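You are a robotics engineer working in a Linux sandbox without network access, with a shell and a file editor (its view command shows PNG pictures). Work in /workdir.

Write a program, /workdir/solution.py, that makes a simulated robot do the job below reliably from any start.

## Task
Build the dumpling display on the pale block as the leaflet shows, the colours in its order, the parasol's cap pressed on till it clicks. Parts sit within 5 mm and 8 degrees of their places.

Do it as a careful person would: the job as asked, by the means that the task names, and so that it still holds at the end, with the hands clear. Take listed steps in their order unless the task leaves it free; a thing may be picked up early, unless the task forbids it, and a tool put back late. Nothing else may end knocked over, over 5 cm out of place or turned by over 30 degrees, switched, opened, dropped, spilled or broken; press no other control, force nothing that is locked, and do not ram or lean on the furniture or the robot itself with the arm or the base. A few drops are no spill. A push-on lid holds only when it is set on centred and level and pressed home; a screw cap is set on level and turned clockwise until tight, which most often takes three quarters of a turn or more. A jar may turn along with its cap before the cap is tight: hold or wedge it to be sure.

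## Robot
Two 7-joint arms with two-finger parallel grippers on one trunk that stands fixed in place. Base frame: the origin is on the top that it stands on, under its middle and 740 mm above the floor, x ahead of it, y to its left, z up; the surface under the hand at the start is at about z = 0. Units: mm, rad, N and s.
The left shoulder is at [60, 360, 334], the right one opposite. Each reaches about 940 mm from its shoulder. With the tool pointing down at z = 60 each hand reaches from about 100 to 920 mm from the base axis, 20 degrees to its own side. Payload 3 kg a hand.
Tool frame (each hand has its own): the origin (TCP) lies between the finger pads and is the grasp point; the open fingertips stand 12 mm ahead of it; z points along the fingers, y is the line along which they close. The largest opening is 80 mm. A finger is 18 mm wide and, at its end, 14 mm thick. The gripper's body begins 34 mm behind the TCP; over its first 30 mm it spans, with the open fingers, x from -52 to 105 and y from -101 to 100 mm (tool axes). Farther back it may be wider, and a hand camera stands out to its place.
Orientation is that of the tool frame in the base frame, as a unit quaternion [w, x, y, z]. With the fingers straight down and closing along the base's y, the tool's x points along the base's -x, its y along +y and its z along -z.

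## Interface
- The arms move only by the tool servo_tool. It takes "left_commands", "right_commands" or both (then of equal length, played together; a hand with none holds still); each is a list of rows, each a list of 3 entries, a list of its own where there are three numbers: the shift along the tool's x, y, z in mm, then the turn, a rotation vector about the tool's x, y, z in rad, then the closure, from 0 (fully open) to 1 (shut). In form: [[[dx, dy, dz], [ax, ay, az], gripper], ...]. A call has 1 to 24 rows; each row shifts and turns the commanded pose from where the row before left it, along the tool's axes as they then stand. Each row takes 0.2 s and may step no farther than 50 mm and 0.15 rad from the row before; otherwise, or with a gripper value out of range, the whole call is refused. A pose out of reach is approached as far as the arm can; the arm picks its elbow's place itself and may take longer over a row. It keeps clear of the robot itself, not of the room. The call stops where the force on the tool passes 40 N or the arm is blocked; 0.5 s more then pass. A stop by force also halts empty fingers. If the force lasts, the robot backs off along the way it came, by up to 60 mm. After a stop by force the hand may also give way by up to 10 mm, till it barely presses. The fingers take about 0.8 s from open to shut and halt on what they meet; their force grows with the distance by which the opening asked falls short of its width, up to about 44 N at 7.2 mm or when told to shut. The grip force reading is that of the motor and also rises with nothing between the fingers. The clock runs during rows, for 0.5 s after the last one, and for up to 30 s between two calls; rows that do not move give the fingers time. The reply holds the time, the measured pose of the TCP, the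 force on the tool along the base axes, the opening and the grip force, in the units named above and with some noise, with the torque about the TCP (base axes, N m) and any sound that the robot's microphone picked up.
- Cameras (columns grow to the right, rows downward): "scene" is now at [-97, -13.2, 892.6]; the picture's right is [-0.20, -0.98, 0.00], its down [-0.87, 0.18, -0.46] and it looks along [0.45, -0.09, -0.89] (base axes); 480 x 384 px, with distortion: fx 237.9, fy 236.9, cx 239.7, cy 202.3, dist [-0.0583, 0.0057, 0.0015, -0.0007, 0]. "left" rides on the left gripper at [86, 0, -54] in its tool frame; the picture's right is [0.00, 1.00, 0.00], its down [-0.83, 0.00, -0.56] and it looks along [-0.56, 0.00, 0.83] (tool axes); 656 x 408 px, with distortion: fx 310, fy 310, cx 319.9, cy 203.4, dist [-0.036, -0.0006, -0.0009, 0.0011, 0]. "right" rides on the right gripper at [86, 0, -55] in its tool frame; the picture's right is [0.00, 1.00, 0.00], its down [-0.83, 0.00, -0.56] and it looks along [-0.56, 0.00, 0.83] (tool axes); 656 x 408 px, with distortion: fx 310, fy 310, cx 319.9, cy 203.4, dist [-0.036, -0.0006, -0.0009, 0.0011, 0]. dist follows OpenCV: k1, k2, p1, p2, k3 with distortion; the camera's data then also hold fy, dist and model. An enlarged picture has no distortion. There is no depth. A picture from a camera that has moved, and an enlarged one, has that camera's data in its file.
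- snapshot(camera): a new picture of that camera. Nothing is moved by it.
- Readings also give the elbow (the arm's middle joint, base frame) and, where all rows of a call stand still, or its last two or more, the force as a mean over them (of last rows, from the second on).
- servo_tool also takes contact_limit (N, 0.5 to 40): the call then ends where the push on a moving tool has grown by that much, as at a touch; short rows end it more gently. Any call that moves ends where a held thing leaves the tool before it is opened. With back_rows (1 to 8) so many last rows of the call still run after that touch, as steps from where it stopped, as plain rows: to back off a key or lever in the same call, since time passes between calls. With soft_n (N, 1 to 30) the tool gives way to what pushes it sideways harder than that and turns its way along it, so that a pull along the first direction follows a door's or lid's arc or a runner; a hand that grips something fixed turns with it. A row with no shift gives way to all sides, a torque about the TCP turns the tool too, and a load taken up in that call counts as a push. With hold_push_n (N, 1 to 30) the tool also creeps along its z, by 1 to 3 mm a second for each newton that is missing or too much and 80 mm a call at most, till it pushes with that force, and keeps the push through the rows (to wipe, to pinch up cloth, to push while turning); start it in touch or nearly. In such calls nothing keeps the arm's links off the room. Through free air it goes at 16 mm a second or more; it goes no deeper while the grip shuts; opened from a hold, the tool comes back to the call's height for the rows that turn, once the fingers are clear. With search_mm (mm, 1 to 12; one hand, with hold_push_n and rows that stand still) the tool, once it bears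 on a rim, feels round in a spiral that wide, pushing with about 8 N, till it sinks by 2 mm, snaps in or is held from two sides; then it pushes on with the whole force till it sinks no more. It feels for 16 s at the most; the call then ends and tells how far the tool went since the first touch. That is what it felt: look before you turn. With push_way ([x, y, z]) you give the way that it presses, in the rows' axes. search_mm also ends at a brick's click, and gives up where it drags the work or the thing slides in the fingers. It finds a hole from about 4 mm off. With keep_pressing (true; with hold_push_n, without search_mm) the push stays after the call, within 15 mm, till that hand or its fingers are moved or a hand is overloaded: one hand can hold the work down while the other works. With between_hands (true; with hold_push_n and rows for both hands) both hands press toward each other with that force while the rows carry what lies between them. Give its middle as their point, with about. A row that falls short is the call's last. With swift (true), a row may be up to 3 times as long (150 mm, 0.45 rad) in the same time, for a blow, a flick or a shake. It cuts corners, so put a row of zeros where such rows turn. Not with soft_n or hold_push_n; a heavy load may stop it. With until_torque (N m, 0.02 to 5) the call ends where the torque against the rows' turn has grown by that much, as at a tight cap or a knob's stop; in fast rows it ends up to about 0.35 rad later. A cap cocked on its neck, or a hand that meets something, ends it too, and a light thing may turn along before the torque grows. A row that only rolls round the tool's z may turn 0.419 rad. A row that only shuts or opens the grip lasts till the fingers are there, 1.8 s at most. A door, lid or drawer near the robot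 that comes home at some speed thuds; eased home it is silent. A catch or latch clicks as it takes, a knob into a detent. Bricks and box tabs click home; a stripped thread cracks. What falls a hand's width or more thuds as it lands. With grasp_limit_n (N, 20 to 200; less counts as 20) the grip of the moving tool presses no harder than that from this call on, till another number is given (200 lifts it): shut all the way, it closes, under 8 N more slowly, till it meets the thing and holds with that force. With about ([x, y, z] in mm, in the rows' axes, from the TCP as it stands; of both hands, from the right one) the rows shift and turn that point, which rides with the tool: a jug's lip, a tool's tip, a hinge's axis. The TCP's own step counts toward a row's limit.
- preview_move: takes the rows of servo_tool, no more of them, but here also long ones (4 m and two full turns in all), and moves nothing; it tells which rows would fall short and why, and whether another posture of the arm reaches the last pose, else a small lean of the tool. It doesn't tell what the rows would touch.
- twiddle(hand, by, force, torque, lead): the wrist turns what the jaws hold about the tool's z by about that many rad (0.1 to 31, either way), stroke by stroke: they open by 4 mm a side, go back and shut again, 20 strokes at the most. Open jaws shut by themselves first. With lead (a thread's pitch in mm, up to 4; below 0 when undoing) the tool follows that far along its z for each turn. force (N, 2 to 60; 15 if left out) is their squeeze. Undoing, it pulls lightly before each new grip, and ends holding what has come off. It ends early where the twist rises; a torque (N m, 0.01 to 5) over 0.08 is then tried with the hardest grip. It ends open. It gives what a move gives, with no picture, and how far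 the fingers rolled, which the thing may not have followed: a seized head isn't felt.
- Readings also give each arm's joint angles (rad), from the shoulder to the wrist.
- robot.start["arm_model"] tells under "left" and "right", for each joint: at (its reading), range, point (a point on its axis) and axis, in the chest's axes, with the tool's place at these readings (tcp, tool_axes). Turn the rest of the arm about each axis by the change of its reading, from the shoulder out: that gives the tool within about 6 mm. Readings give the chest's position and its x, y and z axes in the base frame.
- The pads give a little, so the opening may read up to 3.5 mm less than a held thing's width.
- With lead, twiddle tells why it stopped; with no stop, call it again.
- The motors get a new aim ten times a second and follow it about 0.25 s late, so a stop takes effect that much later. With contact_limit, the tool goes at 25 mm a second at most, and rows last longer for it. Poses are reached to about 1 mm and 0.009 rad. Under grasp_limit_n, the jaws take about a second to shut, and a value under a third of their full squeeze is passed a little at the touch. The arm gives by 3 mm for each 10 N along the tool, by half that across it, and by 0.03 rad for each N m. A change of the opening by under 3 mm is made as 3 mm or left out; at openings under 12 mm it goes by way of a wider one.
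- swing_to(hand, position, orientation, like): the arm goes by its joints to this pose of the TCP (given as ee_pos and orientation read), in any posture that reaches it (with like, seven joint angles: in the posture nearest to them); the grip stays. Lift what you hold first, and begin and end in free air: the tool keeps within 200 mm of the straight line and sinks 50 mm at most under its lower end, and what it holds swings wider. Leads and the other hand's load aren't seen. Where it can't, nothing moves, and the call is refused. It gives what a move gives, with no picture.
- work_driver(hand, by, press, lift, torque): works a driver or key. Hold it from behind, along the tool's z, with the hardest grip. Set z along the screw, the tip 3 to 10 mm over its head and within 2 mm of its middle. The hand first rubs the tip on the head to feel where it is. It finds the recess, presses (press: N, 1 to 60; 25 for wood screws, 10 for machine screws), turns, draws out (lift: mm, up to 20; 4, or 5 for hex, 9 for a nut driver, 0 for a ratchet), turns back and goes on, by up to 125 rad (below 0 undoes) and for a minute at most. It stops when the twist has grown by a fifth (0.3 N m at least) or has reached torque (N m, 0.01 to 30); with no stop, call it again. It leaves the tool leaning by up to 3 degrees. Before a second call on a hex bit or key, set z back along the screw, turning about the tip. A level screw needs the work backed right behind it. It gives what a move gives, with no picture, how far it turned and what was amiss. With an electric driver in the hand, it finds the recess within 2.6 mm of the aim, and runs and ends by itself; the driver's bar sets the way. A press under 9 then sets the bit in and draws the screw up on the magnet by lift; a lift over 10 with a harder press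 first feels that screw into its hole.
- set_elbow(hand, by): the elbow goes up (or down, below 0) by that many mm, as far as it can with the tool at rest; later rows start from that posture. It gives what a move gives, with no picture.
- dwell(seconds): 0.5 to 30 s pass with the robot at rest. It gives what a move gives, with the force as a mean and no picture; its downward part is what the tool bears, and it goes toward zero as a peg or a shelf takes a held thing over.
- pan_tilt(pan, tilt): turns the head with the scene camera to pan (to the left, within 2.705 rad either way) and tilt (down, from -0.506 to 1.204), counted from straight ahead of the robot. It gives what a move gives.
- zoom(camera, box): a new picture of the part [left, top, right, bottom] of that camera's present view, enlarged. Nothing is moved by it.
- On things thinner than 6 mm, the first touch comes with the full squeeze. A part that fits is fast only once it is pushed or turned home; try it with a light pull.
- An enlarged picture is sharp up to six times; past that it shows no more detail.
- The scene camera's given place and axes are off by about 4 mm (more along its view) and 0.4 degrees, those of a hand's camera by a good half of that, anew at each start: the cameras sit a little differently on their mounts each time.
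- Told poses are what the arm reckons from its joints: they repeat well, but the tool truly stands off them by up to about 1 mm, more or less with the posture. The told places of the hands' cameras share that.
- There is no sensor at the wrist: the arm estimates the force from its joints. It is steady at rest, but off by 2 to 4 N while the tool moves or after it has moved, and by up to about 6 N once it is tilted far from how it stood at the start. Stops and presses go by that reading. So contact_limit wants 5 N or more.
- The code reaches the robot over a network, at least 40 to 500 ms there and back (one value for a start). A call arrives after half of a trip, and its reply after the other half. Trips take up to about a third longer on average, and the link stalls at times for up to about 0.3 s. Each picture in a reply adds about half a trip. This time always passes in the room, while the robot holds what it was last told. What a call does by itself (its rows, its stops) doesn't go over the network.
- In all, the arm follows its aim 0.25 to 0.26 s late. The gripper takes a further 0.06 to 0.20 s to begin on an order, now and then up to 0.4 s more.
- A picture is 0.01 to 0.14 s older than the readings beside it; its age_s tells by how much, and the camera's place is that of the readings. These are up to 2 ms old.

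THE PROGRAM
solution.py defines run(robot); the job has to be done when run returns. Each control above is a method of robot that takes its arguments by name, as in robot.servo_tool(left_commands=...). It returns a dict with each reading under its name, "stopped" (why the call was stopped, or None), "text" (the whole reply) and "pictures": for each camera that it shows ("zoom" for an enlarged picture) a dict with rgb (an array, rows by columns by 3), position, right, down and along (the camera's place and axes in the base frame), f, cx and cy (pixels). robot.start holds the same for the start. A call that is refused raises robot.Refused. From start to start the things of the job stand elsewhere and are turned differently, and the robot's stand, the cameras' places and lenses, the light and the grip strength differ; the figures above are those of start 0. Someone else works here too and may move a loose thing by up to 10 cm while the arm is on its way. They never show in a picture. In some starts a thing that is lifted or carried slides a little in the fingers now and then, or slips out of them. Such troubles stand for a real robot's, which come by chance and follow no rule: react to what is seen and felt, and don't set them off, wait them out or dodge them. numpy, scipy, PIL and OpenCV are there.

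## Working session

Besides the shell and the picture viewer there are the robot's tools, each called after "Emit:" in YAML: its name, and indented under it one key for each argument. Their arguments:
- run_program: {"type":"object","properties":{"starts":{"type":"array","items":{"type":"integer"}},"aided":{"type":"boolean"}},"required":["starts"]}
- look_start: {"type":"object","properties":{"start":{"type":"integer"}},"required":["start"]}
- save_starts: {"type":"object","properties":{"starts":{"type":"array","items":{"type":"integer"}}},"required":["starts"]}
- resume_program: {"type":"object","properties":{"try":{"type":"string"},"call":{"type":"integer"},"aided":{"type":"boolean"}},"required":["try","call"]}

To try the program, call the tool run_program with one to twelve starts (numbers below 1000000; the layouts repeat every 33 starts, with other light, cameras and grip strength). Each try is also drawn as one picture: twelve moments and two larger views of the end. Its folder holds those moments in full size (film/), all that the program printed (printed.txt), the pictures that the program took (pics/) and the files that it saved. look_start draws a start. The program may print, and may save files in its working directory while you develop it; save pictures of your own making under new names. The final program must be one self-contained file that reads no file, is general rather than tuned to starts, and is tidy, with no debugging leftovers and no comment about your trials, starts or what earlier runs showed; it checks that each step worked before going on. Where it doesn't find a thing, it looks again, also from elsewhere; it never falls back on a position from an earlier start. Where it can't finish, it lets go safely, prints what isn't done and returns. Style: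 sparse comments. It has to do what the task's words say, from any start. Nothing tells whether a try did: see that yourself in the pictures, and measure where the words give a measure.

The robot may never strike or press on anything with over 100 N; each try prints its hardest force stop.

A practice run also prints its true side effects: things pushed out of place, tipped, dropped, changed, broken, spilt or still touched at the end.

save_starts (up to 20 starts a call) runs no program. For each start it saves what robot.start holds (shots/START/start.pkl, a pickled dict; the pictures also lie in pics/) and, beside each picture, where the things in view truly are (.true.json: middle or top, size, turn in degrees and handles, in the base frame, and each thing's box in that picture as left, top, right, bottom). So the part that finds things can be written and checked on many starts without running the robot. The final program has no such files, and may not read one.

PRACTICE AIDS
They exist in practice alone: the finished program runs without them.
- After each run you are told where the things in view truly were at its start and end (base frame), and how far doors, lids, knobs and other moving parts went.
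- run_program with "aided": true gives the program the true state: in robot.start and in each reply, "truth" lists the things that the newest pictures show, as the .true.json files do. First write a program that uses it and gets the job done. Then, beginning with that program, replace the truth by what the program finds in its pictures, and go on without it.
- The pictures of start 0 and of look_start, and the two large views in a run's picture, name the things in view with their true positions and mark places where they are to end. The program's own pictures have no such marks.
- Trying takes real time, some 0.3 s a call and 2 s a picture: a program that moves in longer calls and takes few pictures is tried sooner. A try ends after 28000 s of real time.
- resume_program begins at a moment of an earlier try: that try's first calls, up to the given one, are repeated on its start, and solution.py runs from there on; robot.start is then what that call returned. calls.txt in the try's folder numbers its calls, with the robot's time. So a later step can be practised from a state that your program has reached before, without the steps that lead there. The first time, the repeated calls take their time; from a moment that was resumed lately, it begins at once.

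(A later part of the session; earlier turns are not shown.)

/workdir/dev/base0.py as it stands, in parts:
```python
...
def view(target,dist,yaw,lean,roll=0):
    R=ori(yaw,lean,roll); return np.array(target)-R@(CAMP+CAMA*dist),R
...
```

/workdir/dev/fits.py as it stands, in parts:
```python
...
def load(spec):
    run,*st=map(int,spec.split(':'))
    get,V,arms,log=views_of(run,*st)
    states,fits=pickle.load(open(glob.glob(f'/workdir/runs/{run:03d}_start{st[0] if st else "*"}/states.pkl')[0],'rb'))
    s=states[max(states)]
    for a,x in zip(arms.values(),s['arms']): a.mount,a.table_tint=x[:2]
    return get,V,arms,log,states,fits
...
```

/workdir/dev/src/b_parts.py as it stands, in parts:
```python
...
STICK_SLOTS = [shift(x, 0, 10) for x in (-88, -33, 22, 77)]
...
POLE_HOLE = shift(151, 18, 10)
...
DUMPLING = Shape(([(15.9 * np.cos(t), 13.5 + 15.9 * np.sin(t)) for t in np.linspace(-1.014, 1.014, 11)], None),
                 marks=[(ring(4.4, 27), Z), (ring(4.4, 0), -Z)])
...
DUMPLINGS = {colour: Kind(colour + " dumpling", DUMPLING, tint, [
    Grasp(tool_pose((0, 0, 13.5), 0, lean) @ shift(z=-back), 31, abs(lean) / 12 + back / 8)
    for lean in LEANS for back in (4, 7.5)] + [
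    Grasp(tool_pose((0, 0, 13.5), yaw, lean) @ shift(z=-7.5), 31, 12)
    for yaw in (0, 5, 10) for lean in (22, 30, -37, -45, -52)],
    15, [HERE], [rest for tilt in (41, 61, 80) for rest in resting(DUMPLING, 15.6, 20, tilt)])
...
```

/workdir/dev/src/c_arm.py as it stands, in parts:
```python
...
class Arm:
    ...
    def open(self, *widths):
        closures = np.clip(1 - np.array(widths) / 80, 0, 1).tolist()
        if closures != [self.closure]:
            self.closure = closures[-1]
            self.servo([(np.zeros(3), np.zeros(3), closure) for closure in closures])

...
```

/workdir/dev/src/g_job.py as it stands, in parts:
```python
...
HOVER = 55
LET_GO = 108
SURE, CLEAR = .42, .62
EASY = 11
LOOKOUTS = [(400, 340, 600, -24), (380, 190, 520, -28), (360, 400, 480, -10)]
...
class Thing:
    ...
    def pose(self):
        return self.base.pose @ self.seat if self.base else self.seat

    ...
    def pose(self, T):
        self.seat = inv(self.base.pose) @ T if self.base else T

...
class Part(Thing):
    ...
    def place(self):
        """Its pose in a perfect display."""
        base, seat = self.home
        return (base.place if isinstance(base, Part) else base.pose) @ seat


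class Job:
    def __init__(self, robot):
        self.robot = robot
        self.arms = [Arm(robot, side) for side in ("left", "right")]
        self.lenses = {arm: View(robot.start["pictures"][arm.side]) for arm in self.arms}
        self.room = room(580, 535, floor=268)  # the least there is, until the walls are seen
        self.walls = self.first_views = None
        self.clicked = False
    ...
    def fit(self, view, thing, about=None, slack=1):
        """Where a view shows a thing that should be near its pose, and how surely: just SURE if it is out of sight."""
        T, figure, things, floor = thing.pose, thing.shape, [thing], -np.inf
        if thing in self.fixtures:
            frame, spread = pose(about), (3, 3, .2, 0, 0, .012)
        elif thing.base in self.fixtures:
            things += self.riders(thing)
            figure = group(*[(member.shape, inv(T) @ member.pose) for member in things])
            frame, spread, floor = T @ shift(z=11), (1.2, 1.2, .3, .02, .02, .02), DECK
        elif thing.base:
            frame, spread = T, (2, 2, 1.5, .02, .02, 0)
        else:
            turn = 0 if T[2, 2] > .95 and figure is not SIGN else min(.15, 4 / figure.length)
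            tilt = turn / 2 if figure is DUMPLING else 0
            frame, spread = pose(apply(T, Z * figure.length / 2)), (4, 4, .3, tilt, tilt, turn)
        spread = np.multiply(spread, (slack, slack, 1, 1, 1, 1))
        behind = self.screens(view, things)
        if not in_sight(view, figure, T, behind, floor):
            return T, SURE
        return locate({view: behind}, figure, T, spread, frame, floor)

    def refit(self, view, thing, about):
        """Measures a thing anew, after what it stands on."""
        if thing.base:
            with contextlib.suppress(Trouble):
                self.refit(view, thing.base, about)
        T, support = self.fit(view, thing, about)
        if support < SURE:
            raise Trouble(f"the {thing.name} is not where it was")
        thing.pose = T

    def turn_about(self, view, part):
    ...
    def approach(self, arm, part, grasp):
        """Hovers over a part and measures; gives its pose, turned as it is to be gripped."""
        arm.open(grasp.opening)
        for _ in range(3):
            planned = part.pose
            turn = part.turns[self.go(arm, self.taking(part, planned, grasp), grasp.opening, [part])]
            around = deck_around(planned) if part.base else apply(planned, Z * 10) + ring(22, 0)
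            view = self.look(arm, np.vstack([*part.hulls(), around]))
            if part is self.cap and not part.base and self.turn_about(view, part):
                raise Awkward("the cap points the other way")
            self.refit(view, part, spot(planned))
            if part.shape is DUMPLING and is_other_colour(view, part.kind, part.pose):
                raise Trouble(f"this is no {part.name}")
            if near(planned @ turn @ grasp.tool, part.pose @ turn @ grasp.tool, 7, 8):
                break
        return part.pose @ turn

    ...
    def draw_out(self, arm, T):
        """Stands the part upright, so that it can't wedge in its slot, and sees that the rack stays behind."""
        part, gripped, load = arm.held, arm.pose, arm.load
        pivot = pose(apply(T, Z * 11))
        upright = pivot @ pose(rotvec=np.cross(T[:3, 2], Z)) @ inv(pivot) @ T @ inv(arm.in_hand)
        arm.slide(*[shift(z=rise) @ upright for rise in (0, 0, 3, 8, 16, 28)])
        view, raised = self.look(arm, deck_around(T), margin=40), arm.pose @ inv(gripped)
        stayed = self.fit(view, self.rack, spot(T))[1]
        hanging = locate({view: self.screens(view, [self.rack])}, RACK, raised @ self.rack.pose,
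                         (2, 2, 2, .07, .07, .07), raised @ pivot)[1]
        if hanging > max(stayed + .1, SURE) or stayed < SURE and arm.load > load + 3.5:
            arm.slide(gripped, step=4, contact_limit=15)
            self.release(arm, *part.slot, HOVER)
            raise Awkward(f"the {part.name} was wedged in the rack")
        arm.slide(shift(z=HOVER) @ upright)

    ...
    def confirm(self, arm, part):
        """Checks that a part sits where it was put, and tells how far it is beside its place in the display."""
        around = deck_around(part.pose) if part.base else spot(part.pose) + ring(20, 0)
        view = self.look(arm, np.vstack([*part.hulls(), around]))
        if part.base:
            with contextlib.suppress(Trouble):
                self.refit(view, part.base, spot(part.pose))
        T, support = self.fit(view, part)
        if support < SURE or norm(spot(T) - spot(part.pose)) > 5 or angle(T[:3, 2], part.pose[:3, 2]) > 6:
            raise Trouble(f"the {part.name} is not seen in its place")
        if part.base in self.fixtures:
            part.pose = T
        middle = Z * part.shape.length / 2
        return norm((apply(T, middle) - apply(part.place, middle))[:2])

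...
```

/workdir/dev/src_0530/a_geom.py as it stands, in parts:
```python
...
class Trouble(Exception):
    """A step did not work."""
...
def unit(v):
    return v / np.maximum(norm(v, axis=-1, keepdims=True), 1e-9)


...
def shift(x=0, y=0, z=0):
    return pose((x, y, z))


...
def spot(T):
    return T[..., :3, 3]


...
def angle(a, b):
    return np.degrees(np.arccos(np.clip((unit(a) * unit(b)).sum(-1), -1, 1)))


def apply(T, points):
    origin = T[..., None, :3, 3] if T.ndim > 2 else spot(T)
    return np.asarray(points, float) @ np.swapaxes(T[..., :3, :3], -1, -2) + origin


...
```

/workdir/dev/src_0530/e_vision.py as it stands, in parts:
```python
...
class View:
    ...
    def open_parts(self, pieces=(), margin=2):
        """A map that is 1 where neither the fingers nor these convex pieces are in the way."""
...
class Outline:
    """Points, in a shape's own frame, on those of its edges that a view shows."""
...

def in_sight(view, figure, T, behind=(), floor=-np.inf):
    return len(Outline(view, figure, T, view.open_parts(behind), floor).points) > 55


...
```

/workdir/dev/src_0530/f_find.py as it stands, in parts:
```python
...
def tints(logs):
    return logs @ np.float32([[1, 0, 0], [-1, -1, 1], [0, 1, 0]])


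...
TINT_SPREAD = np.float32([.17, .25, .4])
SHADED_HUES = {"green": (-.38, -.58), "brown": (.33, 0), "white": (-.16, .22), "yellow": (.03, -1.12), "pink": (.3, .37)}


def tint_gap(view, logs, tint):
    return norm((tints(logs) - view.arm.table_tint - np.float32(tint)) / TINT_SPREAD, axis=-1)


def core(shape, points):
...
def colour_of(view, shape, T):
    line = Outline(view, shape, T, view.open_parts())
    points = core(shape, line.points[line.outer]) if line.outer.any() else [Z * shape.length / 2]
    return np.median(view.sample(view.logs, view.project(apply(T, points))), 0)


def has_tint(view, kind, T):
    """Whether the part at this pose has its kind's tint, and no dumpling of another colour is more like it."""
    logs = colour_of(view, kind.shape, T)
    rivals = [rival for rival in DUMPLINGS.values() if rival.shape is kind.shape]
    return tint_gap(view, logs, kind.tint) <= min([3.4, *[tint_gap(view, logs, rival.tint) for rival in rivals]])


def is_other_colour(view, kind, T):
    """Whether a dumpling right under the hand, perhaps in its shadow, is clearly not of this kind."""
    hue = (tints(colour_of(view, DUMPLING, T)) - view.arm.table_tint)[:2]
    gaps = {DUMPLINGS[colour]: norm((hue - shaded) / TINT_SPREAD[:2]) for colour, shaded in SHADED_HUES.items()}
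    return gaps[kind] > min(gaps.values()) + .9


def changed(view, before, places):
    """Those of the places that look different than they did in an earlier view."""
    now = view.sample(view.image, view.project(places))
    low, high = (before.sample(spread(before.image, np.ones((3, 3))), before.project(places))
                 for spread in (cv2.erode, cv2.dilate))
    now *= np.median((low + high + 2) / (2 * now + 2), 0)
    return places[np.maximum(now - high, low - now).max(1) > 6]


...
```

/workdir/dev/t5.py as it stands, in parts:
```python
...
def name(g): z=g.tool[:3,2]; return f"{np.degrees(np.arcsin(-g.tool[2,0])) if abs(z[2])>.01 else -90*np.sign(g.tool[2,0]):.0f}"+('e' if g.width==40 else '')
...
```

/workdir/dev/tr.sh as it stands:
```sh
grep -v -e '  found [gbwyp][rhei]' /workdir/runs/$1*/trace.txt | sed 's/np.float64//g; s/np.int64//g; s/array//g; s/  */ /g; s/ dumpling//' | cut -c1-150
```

View /tmp/o.png

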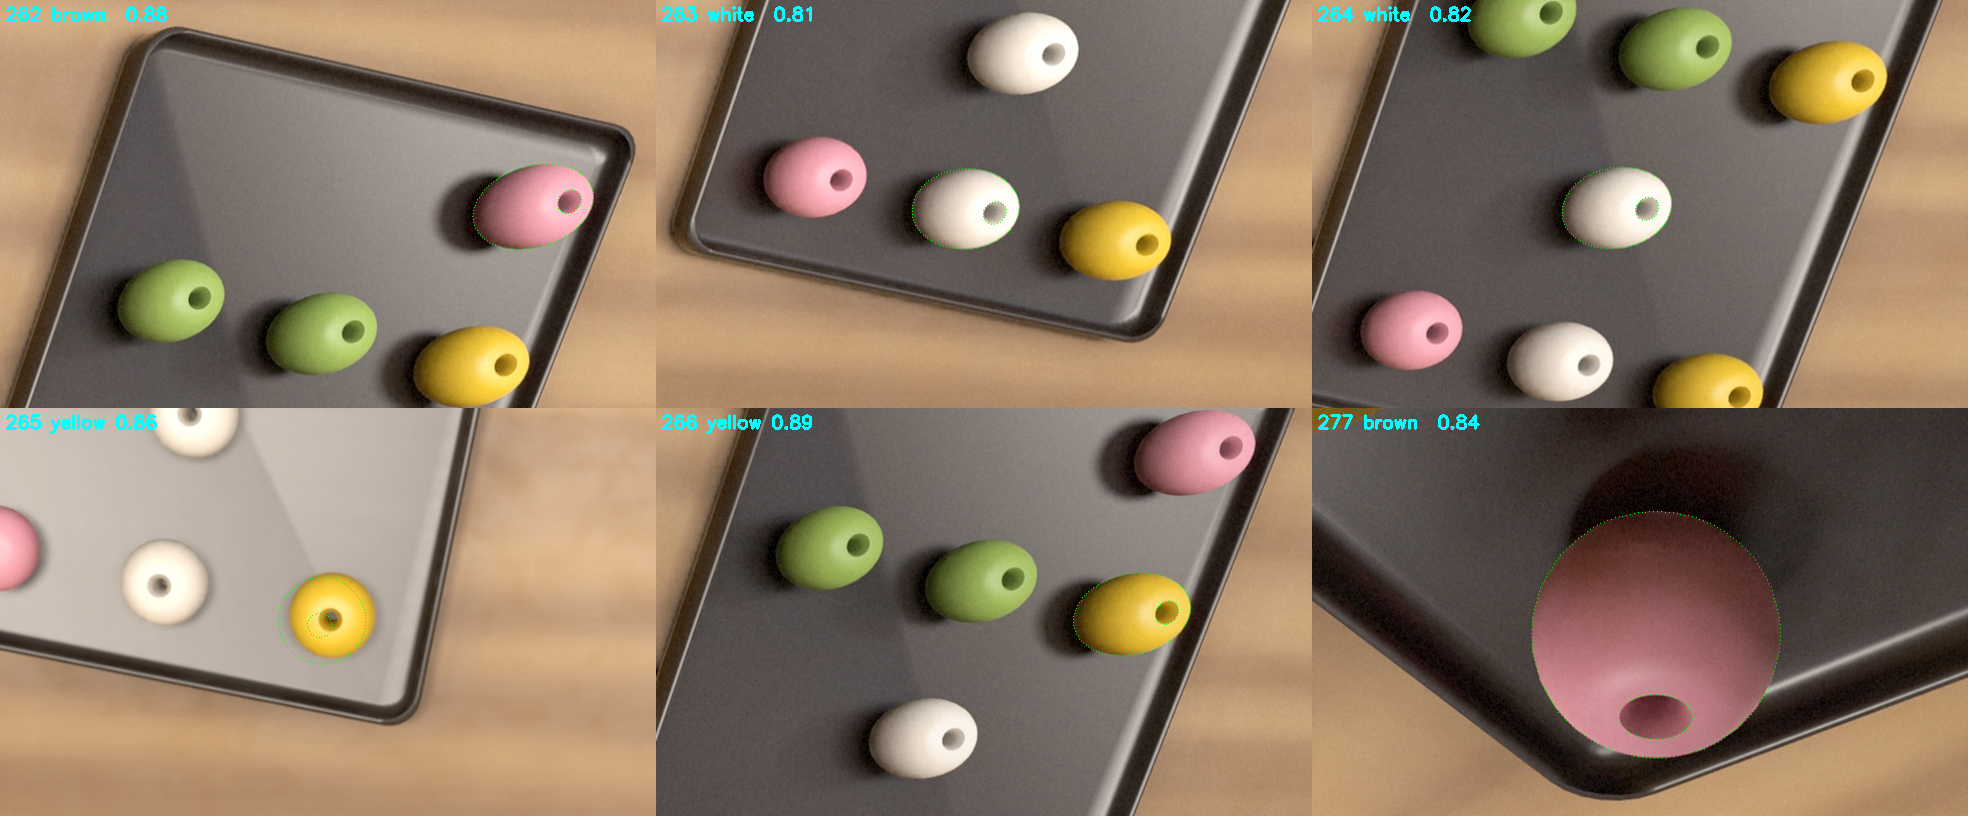

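```bash
cd /workdir; cat > /tmp/col.py <<'E'
from dev.st import *
rows=[]
for d in sorted(glob.glob('runs/03[2-9]_start*')+glob.glob('runs/045_start*')):
    run,st=int(d[5:8]),int(d.split('start')[1])
    try: get,V,arms,log,states,fits=load(f'{run}:{st}')
    except Exception as e: continue
    if min(states)>100: continue
    j=Job(Rb(pickle.load(open(d+'/log.pkl','rb'))[0])); s=states[min(states)]
    D=[(p.name.split()[0],spot(seat)) for p,(b,seat,_) in zip(j.parts,s['things'][4:]) if p.shape is DUMPLING and seat is not None]
    seen=set()
    for c,n,T0,T,sup in fits:
        if 'dumpling' in n and sup>.7 and T[2,3]<6 and T[2,2]>.95:
            k=min(D,key=lambda x:norm(x[1]-spot(T)))
            if norm(k[1]-spot(T))>8 or (c,k[0]) in seen: continue
            seen.add((c,k[0])); v=get(c); t=tints(colour_of(v,DUMPLING,T))-v.arm.table_tint
            rows.append((run,st,c,k[0],norm(v.eye-spot(T)),t,v.arm.table_tint))
pickle.dump(rows,open('/tmp/col.pkl','wb')); print(len(rows))
E
time python3 - < /tmp/col.py; python3 - <<'E'
import pickle,numpy as np
np.set_printoptions(precision=2,suppress=True)
rows=pickle.load(open('/tmp/col.pkl','rb'))
for far in (1,0):
    print('far' if far else 'near')
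    for c in 'green brown white yellow pink'.split():
        t=np.array([r[5] for r in rows if r[3]==c and (r[4]>350)==far]); print(c,len(t),t.mean(0),t.std(0),t.min(0),t.max(0))
E
```

```text
1530
far
green 404 [-0.47 -0.56  0.19] [0.02 0.08 0.25] [-0.51 -0.68 -0.44] [-0.41 -0.44  0.61]
brown 183 [ 0.31  0.07 -0.44] [0.03 0.04 0.17] [ 0.26 -0.06 -1.07] [ 0.38  0.13 -0.15]
white 193 [-0.17  0.19  0.21] [0.02 0.02 0.16] [-0.24  0.15 -0.26] [-0.11  0.28  0.64]
yellow 213 [-0.07 -0.94  0.44] [0.06 0.27 0.18] [-0.25 -1.42 -0.23] [ 0.07 -0.31  0.71]
pink 279 [0.23 0.42 0.02] [0.09 0.04 0.3 ] [-0.02  0.32 -0.68] [0.37 0.48 0.47]
near
green 87 [-0.42 -0.58  0.  ] [0.06 0.09 0.3 ] [-0.51 -0.77 -0.77] [-0.29 -0.45  0.5 ]
brown 44 [ 0.32  0.01 -0.68] [0.03 0.07 0.24] [ 0.26 -0.19 -1.41] [ 0.37  0.15 -0.33]
white 43 [-0.15  0.19  0.19] [0.05 0.08 0.26] [-0.22 -0.02 -0.28] [-0.04  0.27  0.68]
yellow 41 [ 0.04 -1.18 -0.02] [0.05 0.1  0.34] [-0.03 -1.37 -0.76] [ 0.13 -0.98  0.39]
pink 43 [ 0.3   0.38 -0.25] [0.06 0.08 0.27] [ 0.23  0.2  -0.87] [0.43 0.47 0.19]
real	1m48.797s
user	1m39.789s
sys	0m4.169s
```

```bash
cd /workdir; python3 - <<'E'
import pickle,numpy as np
from numpy.linalg import norm
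np.set_printoptions(precision=2,suppress=True)
rows=pickle.load(open('/tmp/col.pkl','rb')); C='green brown white yellow pink'.split()
t=np.array([r[5] for r in rows]); y=np.array([C.index(r[3]) for r in rows])
def ev(mu,sd,name):
    d=norm((t[:,None]-mu)/sd,axis=2); own=d[np.arange(len(y)),y]; d[np.arange(len(y)),y]=99; m=d.min(1)-own
    print(name,'wrong',(m<0).sum(),'worst',np.sort(m)[:6],'own max',np.sort(own)[-3:])
    for i in np.argsort(m)[:4]: print('  ',rows[i][:4],round(rows[i][4]),t[i],C[d[i].argmin()])
ev(np.array([(-.44,-.35,.28),(.24,.13,-.45),(-.23,.3,.57),(-.08,-.65,.38),(.15,.43,.15)]),np.array([.17,.25,.4]),'old')
mu=np.array([(-.46,-.56,.15),(.31,.04,-.5),(-.17,.19,.2),(-.05,-.9,.35),(.24,.4,0)])
sd=np.array([(.08,.14,.5),(.08,.1,.5),(.08,.1,.5),(.1,.3,.5),(.12,.1,.5)])
ev(mu,sd,'new')
E
```

```text
old wrong 118 worst [-1.62 -1.58 -1.55 -1.51 -1.44 -1.36] own max [3.6  3.7  3.74]
   (37, 51, 319, 'pink') 168 [ 0.36  0.2  -0.69] brown
   (45, 47, 273, 'pink') 165 [ 0.37  0.22 -0.73] brown
   (39, 42, 293, 'pink') 163 [ 0.35  0.22 -0.61] brown
   (39, 49, 291, 'pink') 164 [ 0.36  0.26 -0.77] brown
new wrong 4 worst [-0.79 -0.49 -0.48 -0.23  0.05  0.29] own max [2.86 2.96 2.97]
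   (37, 51, 319, 'pink') 168 [ 0.36  0.2  -0.69] brown
   (39, 42, 293, 'pink') 163 [ 0.35  0.22 -0.61] brown
   (45, 47, 273, 'pink') 165 [ 0.37  0.22 -0.73] brown
   (32, 12, 575, 'pink') 165 [ 0.38  0.23 -0.6 ] brown
```

```bash
cd /workdir; python3 - <<'E'
import pickle,numpy as np
from numpy.linalg import norm
np.set_printoptions(precision=2,suppress=True)
rows=pickle.load(open('/tmp/col.pkl','rb')); C='green brown white yellow pink'.split()
rows=[r for r in rows if not (r[:3]==(45,36,277))]
t=np.array([r[5] for r in rows]); y=np.array([C.index(r[3]) for r in rows]); far=np.array([r[4]>350 for r in rows])
def ev(mu,sd,name):
    d=norm((t[:,None]-mu)/sd,axis=2); own=d[np.arange(len(y)),y]; d[np.arange(len(y)),y]=99; m=d.min(1)-own
    print(name,'far',np.sort(m[far])[:6],'near',np.sort(m[~far])[:8],'own max',np.sort(own)[-3:], 'case',norm((np.array([.42,.34,-.87])-mu)/sd,axis=1))
    for i in np.argsort(m+9*~far)[:3]: print('  ',rows[i][:4],round(rows[i][4]),t[i],C[d[i].argmin()])
mu=np.array([(-.46,-.56,.15),(.31,.03,-.5),(-.17,.19,.2),(-.05,-.9,.35),(.25,.37,-.15)])
sd=np.array([(.08,.14,.6),(.08,.08,.6),(.08,.1,.6),(.1,.3,.6),(.12,.09,.6)])
ev(mu,sd,'new')
E
```

```text
new far [0.4  0.43 0.46 0.52 0.55 0.64] near [0.05 0.26 0.31 0.41 0.44 0.55 0.57 0.68] own max [2.72 2.83 3.17] case [12.85  4.16  7.73  6.58  1.89]
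   (32, 28, 159, 'yellow') 685 [-0.25 -0.38  0.62] green
   (32, 28, 321, 'yellow') 685 [-0.25 -0.36  0.62] green
   (32, 28, 289, 'yellow') 683 [-0.25 -0.31  0.62] green
```

```bash
cd /workdir; cat > /tmp/lean.py <<'E'
from dev.lib import *
rows=[]
for d in sorted(glob.glob('runs/03[79]_start*')+glob.glob('runs/045_start*')):
    states,fits=pickle.load(open(d+'/states.pkl','rb')); block=None
    for c,n,T0,T,s in fits:
        if n=='block' and s>=SURE: block=T
        if n in('stick','pole') and block is not None and s>SURE:
            L=inv(block)@T; p=apply(L,Z*11); homes=STICK_SLOTS if n=='stick' else [POLE_HOLE]
            h=min(homes,key=lambda h:norm(spot(h)-p)); off=p-spot(h)-Z*11
            if norm(off)<15: rows.append((d[5:],c,n,s,angle(L[:3,2],Z),norm(off[:2]),norm(apply(T,Z*150)-apply(T0,Z*150))))
for n in('stick','pole'):
    a=np.array([r[3:] for r in rows if r[2]==n]); print(n,len(a)); print(np.percentile(a,[1,10,50,90,99,100],axis=0).T)
for r in rows:
    if r[4]>2.7 or r[5]>2.3 or r[6]>7: print(r[:3],np.array(r[3:]))
E
python3 - < /tmp/lean.py
```

```text
stick 591
[[ 0.54  0.64  0.74  0.84  0.89  0.92]
 [ 0.07  0.22  1.41  2.35  3.42  6.93]
 [ 0.07  0.25  0.98  2.    3.15  3.72]
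 [ 0.09  0.29  1.06  3.9   6.33 15.48]]
pole 93
[[0.49 0.57 0.68 0.86 0.9  0.93]
 [0.03 0.08 0.28 0.63 1.04 1.25]
 [0.28 0.42 0.95 1.81 2.53 2.6 ]
 [0.12 0.31 0.77 1.33 1.77 1.97]]
('037_start25', 178, 'stick') [0.76 1.21 2.09 9.74]
('037_start25', 195, 'stick') [0.77 1.8  2.3  1.09]
('037_start25', 251, 'stick') [0.66 1.74 2.75 0.31]
('037_start26', 128, 'stick') [0.71 2.73 0.42 1.59]
('037_start44', 246, 'stick') [0.61 3.01 0.96 1.88]
('037_start51', 283, 'stick') [0.71 1.45 2.46 0.19]
('037_start51', 343, 'stick') [0.64 1.63 2.4  0.54]
('039_start33', 515, 'pole') [0.64 0.46 2.53 0.55]
('039_start35', 210, 'stick') [0.57 0.68 2.64 2.22]
('039_start35', 259, 'stick') [0.57 0.53 2.46 3.61]
('039_start35', 261, 'stick') [0.59 0.15 2.91 0.49]
('039_start35', 396, 'pole') [0.6  0.25 2.4  0.85]
('039_start38', 197, 'stick') [ 0.71  2.07  0.75 10.67]
('039_start38', 259, 'stick') [0.71 3.04 0.68 1.82]
('039_start38', 305, 'stick') [0.71 1.18 2.81 0.33]
('039_start38', 312, 'stick') [0.55 1.21 3.06 4.16]
('039_start42', 310, 'stick') [0.66 1.36 2.38 0.95]
('039_start42', 321, 'stick') [0.69 1.05 2.91 0.68]
('039_start42', 328, 'stick') [0.64 0.46 2.87 3.58]
('039_start42', 330, 'stick') [0.66 0.39 3.24 0.2 ]
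('039_start42', 337, 'stick') [0.64 2.31 2.5  3.11]
('039_start43', 259, 'stick') [0.8  2.78 0.37 0.46]
('039_start43', 322, 'stick') [0.67 0.12 2.71 2.72]
('039_start44', 196, 'stick') [0.6  3.37 1.2  2.65]
('039_start44', 244, 'stick') [0.56 3.16 0.71 2.3 ]
('039_start44', 254, 'stick') [0.56 2.73 0.77 2.75]
('039_start44', 305, 'stick') [0.55 3.93 2.56 1.37]
('039_start49', 200, 'stick') [0.67 2.87 3.22 2.75]
('039_start49', 217, 'stick') [0.7  2.85 1.62 0.87]
('039_start49', 228, 'stick') [0.83 2.81 0.5  1.07]
('039_start49', 236, 'stick') [0.76 4.05 2.01 2.15]
('039_start49', 299, 'stick') [0.7  4.33 3.15 0.64]
('039_start49', 421, 'pole') [0.56 0.26 2.6  0.57]
('045_start34', 237, 'stick') [0.57 0.74 2.74 1.19]
('045_start34', 343, 'stick') [0.55 2.7  2.36 4.36]
('045_start36', 198, 'stick') [ 0.52  5.17  3.21 15.48]
('045_start36', 202, 'stick') [0.46 6.93 3.72 4.96]
('045_start36', 248, 'stick') [0.64 5.34 2.82 7.71]
('045_start36', 285, 'stick') [ 0.7   0.36  0.64 15.03]
('045_start36', 328, 'stick') [0.71 1.61 3.19 1.25]
('045_start36', 360, 'stick') [0.8  1.25 2.42 0.27]
('045_start36', 391, 'stick') [0.67 1.18 3.17 1.2 ]
('045_start37', 281, 'stick') [0.75 0.33 2.3  1.18]
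('045_start37', 324, 'stick') [0.72 0.73 2.4  3.73]
('045_start39', 247, 'stick') [0.84 2.97 0.46 2.04]
('045_start39', 252, 'stick') [0.67 3.27 1.11 2.58]
('045_start41', 294, 'stick') [0.77 2.53 2.47 0.3 ]
('045_start41', 319, 'stick') [0.65 0.78 2.32 4.12]
('045_start47', 239, 'stick') [0.67 3.02 2.09 1.56]
('045_start50', 334, 'stick') [0.64 0.37 2.84 3.69]
('045_start50', 336, 'stick') [0.67 0.36 3.1  0.31]
('045_start50', 343, 'stick') [0.6  1.16 2.61 4.19]
('045_start50', 345, 'stick') [0.63 1.18 3.09 0.25]
('045_start50', 352, 'stick') [0.69 0.31 2.69 2.45]
('045_start50', 494, 'pole') [0.49 1.25 2.34 1.75]
('045_start88', 190, 'stick') [0.8  2.86 0.91 1.43]
('045_start88', 238, 'stick') [0.71 3.1  0.63 2.19]
```

```bash
cd /workdir; python3 - <<'E'
from dev.ed import *
sub(F,'SHADED_HUES =','\n\n\ndef tint_gap','''HUES = {  # a dumpling's tint from close by, in light or shade, and how much it varies
    "green": ((-.46, -.56, .15), (.08, .14, .6)), "brown": ((.31, .03, -.5), (.08, .08, .6)),
    "white": ((-.17, .19, .2), (.08, .1, .6)), "yellow": ((-.05, -.9, .35), (.1, .3, .6)),
    "pink": ((.25, .37, -.15), (.12, .09, .6))}''')
sub(F,'def has_tint(','def changed(','''def strangeness(view, kind, T):
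    """By how much a dumpling at this pose is more like one of another colour than like its own kind."""
    tint = tints(colour_of(view, DUMPLING, T)) - view.arm.table_tint
    gaps = {DUMPLINGS[colour]: norm((tint - usual) / spread) for colour, (usual, spread) in HUES.items()}
    return gaps[kind] - min(gaps.values())


def has_tint(view, kind, T):
    return (tint_gap(view, colour_of(view, kind.shape, T), kind.tint) < 3.4
            and not (kind.shape is DUMPLING and strangeness(view, kind, T)))


''')
rep(G,"is_other_colour(view, part.kind, part.pose):","strangeness(view, part.kind, part.pose) > .9:")
rep(E_,'''def in_sight(view, figure, T, behind=(), floor=-np.inf):
    return len(Outline(view, figure, T, view.open_parts(behind), floor).points) > 55
''','''def in_sight(view, figure, T, behind=(), floor=-np.inf, points=55):
    return len(Outline(view, figure, T, view.open_parts(behind), floor).points) > points
''')
rep(G,'''        if not in_sight(view, figure, T, behind, floor):
            return T, SURE
''','''        top_shows = thing.base is not self.block or in_sight(view, figure, T, behind, T[2, 3] + thing.shape.length - 30, 8)
        if not (top_shows and in_sight(view, figure, T, behind, floor)):
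            return T, SURE
''')
rep(G,'''            raise Trouble(f"the {thing.name} is not where it was")
        thing.pose = T
''','''            raise Trouble(f"the {thing.name} is not where it was")
        thing.pose = thing.socketed(T) if thing.base is self.block else T
''')
rep(G,'''        if part.base in self.fixtures:
            part.pose = T
''','''        if part.base is self.block:
            part.pose = part.socketed(T)
''')
rep(G,'''        return (base.place if isinstance(base, Part) else base.pose) @ seat
''','''        return (base.place if isinstance(base, Part) else base.pose) @ seat

    def socketed(self, T):
        """Its pose in the block, where it can only lean a little, with its top where the pose T has it."""
        pivot = self.place @ shift(z=PIVOT)
        top = apply(inv(pivot) @ T, Z * self.shape.length)
        if norm(top[:2]) > 9:
            raise Trouble(f"the {self.name} does not stand in its socket")
        return pivot @ pose(rotvec=np.cross(Z, unit(top))) @ shift(z=-PIVOT)
''')
rep(G,"LET_GO = 108\n","LET_GO = 108\nPIVOT = 11\n")
rep(G,"T @ shift(z=11)","T @ shift(z=PIVOT)")
rep(G,"pose(apply(T, Z * 11))","pose(apply(T, Z * PIVOT))")
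E
dev/tr.sh 045_start50 | sed -n '/INSTALL 3/,/INSTALL 4/p' | cut -c1-120;  dev/tr.sh 045_start34 | sed -n '/INSTALL 2/,/INSTALL 4/p' | cut -c1-120
```

```text
127 214s INSTALL 3 stick
127 214s take stick left [ 0. 0. 128. -119.3 119.3 15.7] at [ 264.7 -338.1 9.8]
130 220s fit rack 0.67 d [-0.3 0.4 -0. ] [ 0. 0. -0.1]
130 220s fit stick 0.85 d [-0.3 -0.1 0. ] [-0. -0.9 -0. ]
131 224s slide 9 off [-0.1 -0.5 0.7] F [-1.3, 1.5, 1.6] w 23.7 
132 225s took w 3.4 inhand [ 33.9 -0.7 124. 119. -119.5 -16.2]
134 227s fit rack 0.65 d [ 0.2 -0.1 -0. ] [0. 0. 0.]
135 228s drawn [-0.7, 1.9, -0.2]
135 228s give stick block
138 233s held d [-0.1 0.6 0.3] [-0.3 -0.3 0.2]
140 235s fit block 0.80 d [-0.3 0.3 -0.1] [0. 0. 0.]
144 240s settled [-0. 0.2 0.5]
145 242s slide 8 STOP off [-0.1 -0.2 21.8] F [-0.2, 2.7, 1.0] w 3.4 
148 244s held d [-0.3 -0.1 0.3] [ 0.1 -0. 0. ]
150 246s fit block 0.79 d [-0.2 -0.1 0.1] [ 0. 0. -0.]
154 251s settled [0.4 0.1 0.2]
155 253s slide 8 STOP off [ 0.1 -0. 21.5] F [-0.4, 1.6, 0.8] w 3.4 
158 255s held d [-0.3 0. 0.2] [ 0. -0.1 0.1]
160 257s fit block 0.79 d [-0. 0. -0.] [0. 0. 0.]
162 260s settled [0. 0.2 0.1]
163 262s slide 8 STOP off [ 0.5 0. 21.9] F [-0.4, 1.6, 1.5] w 3.4 
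166 264s held d [-0.6 -0. 0.3] [ 0. -0.2 0. ]
168 266s fit block 0.81 d [ 0.1 -0.1 0. ] [ 0. 0. -0.]
172 271s settled [ 0.2 -0.1 0.5]
173 273s slide 8 STOP off [-0.4 -1.1 21.3] F [-1.2, 0.6, 0.9] w 3.4 
176 275s held d [-0.1 0.1 -0. ] [-0. -0.1 0. ]
178 277s fit block 0.80 d [-0.3 0.2 -0.1] [0. 0. 0.]
182 282s settled [-0.6 -0.4 0.5]
183 285s slide 8 off [0.3 0.2 1.4] F [-0.5, 2.5, 2.9] w 3.4 
186 288s fit block 0.68 d [ 0.4 0.7 -0. ] [ 0. 0. -0.]
186 288s fit stick 0.76 d [-0.3 -0.3 -0. ] [-0.1 0.1 -0. ]
186 288s beside 0.2 base [0. 0.]
186 288s INSTALL 4 green
84 137s INSTALL 2 stick
84 137s take stick right [ 0. 0. 128. 141.9 -94.8 18.7] at [ 377. -259.2 9.5]
86 141s fit rack 0.72 d [-0.4 0.2 -0.1] [0. 0. 0.1]
86 141s fit stick 0.59 d [-0.3 -0.1 -0. ] [ 0.2 -0.9 -0. ]
87 145s slide 9 off [-0.5 0.4 0.7] F [0.3, 0.9, 0.4] w 23.6 
88 146s took w 3.1 inhand [ -33.9 0.1 124.3 -142. 94.5 -18.9]
90 148s fit rack 0.77 d [ 0. -0.5 0. ] [0. 0. 0.1]
91 149s drawn [1.3, -0.1, 0.1]
91 149s give stick block
93 153s held d [-0.5 -0.1 -0.5] [-0. -0.4 -0.1]
95 155s fit block 0.77 d [-0. -0.5 0.1] [ 0. 0. -0.]
99 160s settled [ 0.1 -0.6 -0.2]
100 162s slide 8 STOP off [ 0.7 -0.8 22.2] F [0.6, -0.1, 1.1] w 3.1 
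103 164s held d [-0.4 -0.1 -0.3] [ 0. -0.3 0. ]
105 166s fit block 0.79 d [0.3 0.4 0. ] [ 0. 0. -0.]
109 172s settled [-0.4 0.1 -0.2]
110 175s slide 8 STOP off [0.3 0.4 2.5] F [-0.5, 0.3, 1.4] w 3.1 
113 178s fit block 0.75 d [-0.2 -0.4 0.1] [ 0. 0. -0.1]
113 178s fit stick 0.64 d [ 0.1 -0.3 0. ] [-0.1 -2. 0.2]
113 178s beside 2.5 base [0. 0.]
113 178s INSTALL 3 stick
113 178s take stick right [ 0. 0. 128. -119.3 119.3 15.7] at [ 377.3 -304. 9.4]
116 182s fit rack 0.77 d [-1.3 -1.1 0. ] [0. 0. 0.2]
116 182s fit stick 0.68 d [ 0.2 -0. 0.1] [-0. -1.5 0. ]
117 186s slide 9 off [ 0.3 0.4 -0.5] F [0.1, -0.9, 1.6] w 24.3 
118 187s took w 3.3 inhand [ 33. -0.2 123.2 119.1 -119.5 -15.9]
120 189s fit rack 0.77 d [-0.1 0.5 0. ] [ 0. 0. -0.1]
121 191s drawn [0.3, -0.5, -0.1]
121 191s give stick block
123 193s held d [-0.8 0.2 0.2] [-0.2 -0.6 0. ]
125 194s fit block 0.71 d [-0.2 -0.7 -0. ] [0. 0. 0.1]
126 196s settled [ 0.2 -0.1 0.5]
127 198s slide 8 STOP off [-0.1 -0.1 21.8] F [0.9, 0.8, 1.6] w 3.3 
130 200s held d [-1. -0.1 0.2] [ 0. -0.6 -0.2]
132 202s fit block 0.71 d [-0.4 0.9 -0. ] [0. 0. 0.1]
136 207s settled [-0.5 0.7 0.1]
137 210s slide 8 off [0.3 0.3 2.2] F [-1.0, 0.1, 6.7] w 3.3 
140 214s fit block 0.79 d [ 0.5 -0.5 -0. ] [0. 0. 0.]
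140 214s fit stick 0.78 d [ 0.2 -0.1 0.1] [-0.1 -2.1 0.1]
140 214s beside 2.5 base [0. 0.]
140 214s INSTALL 4 green
```

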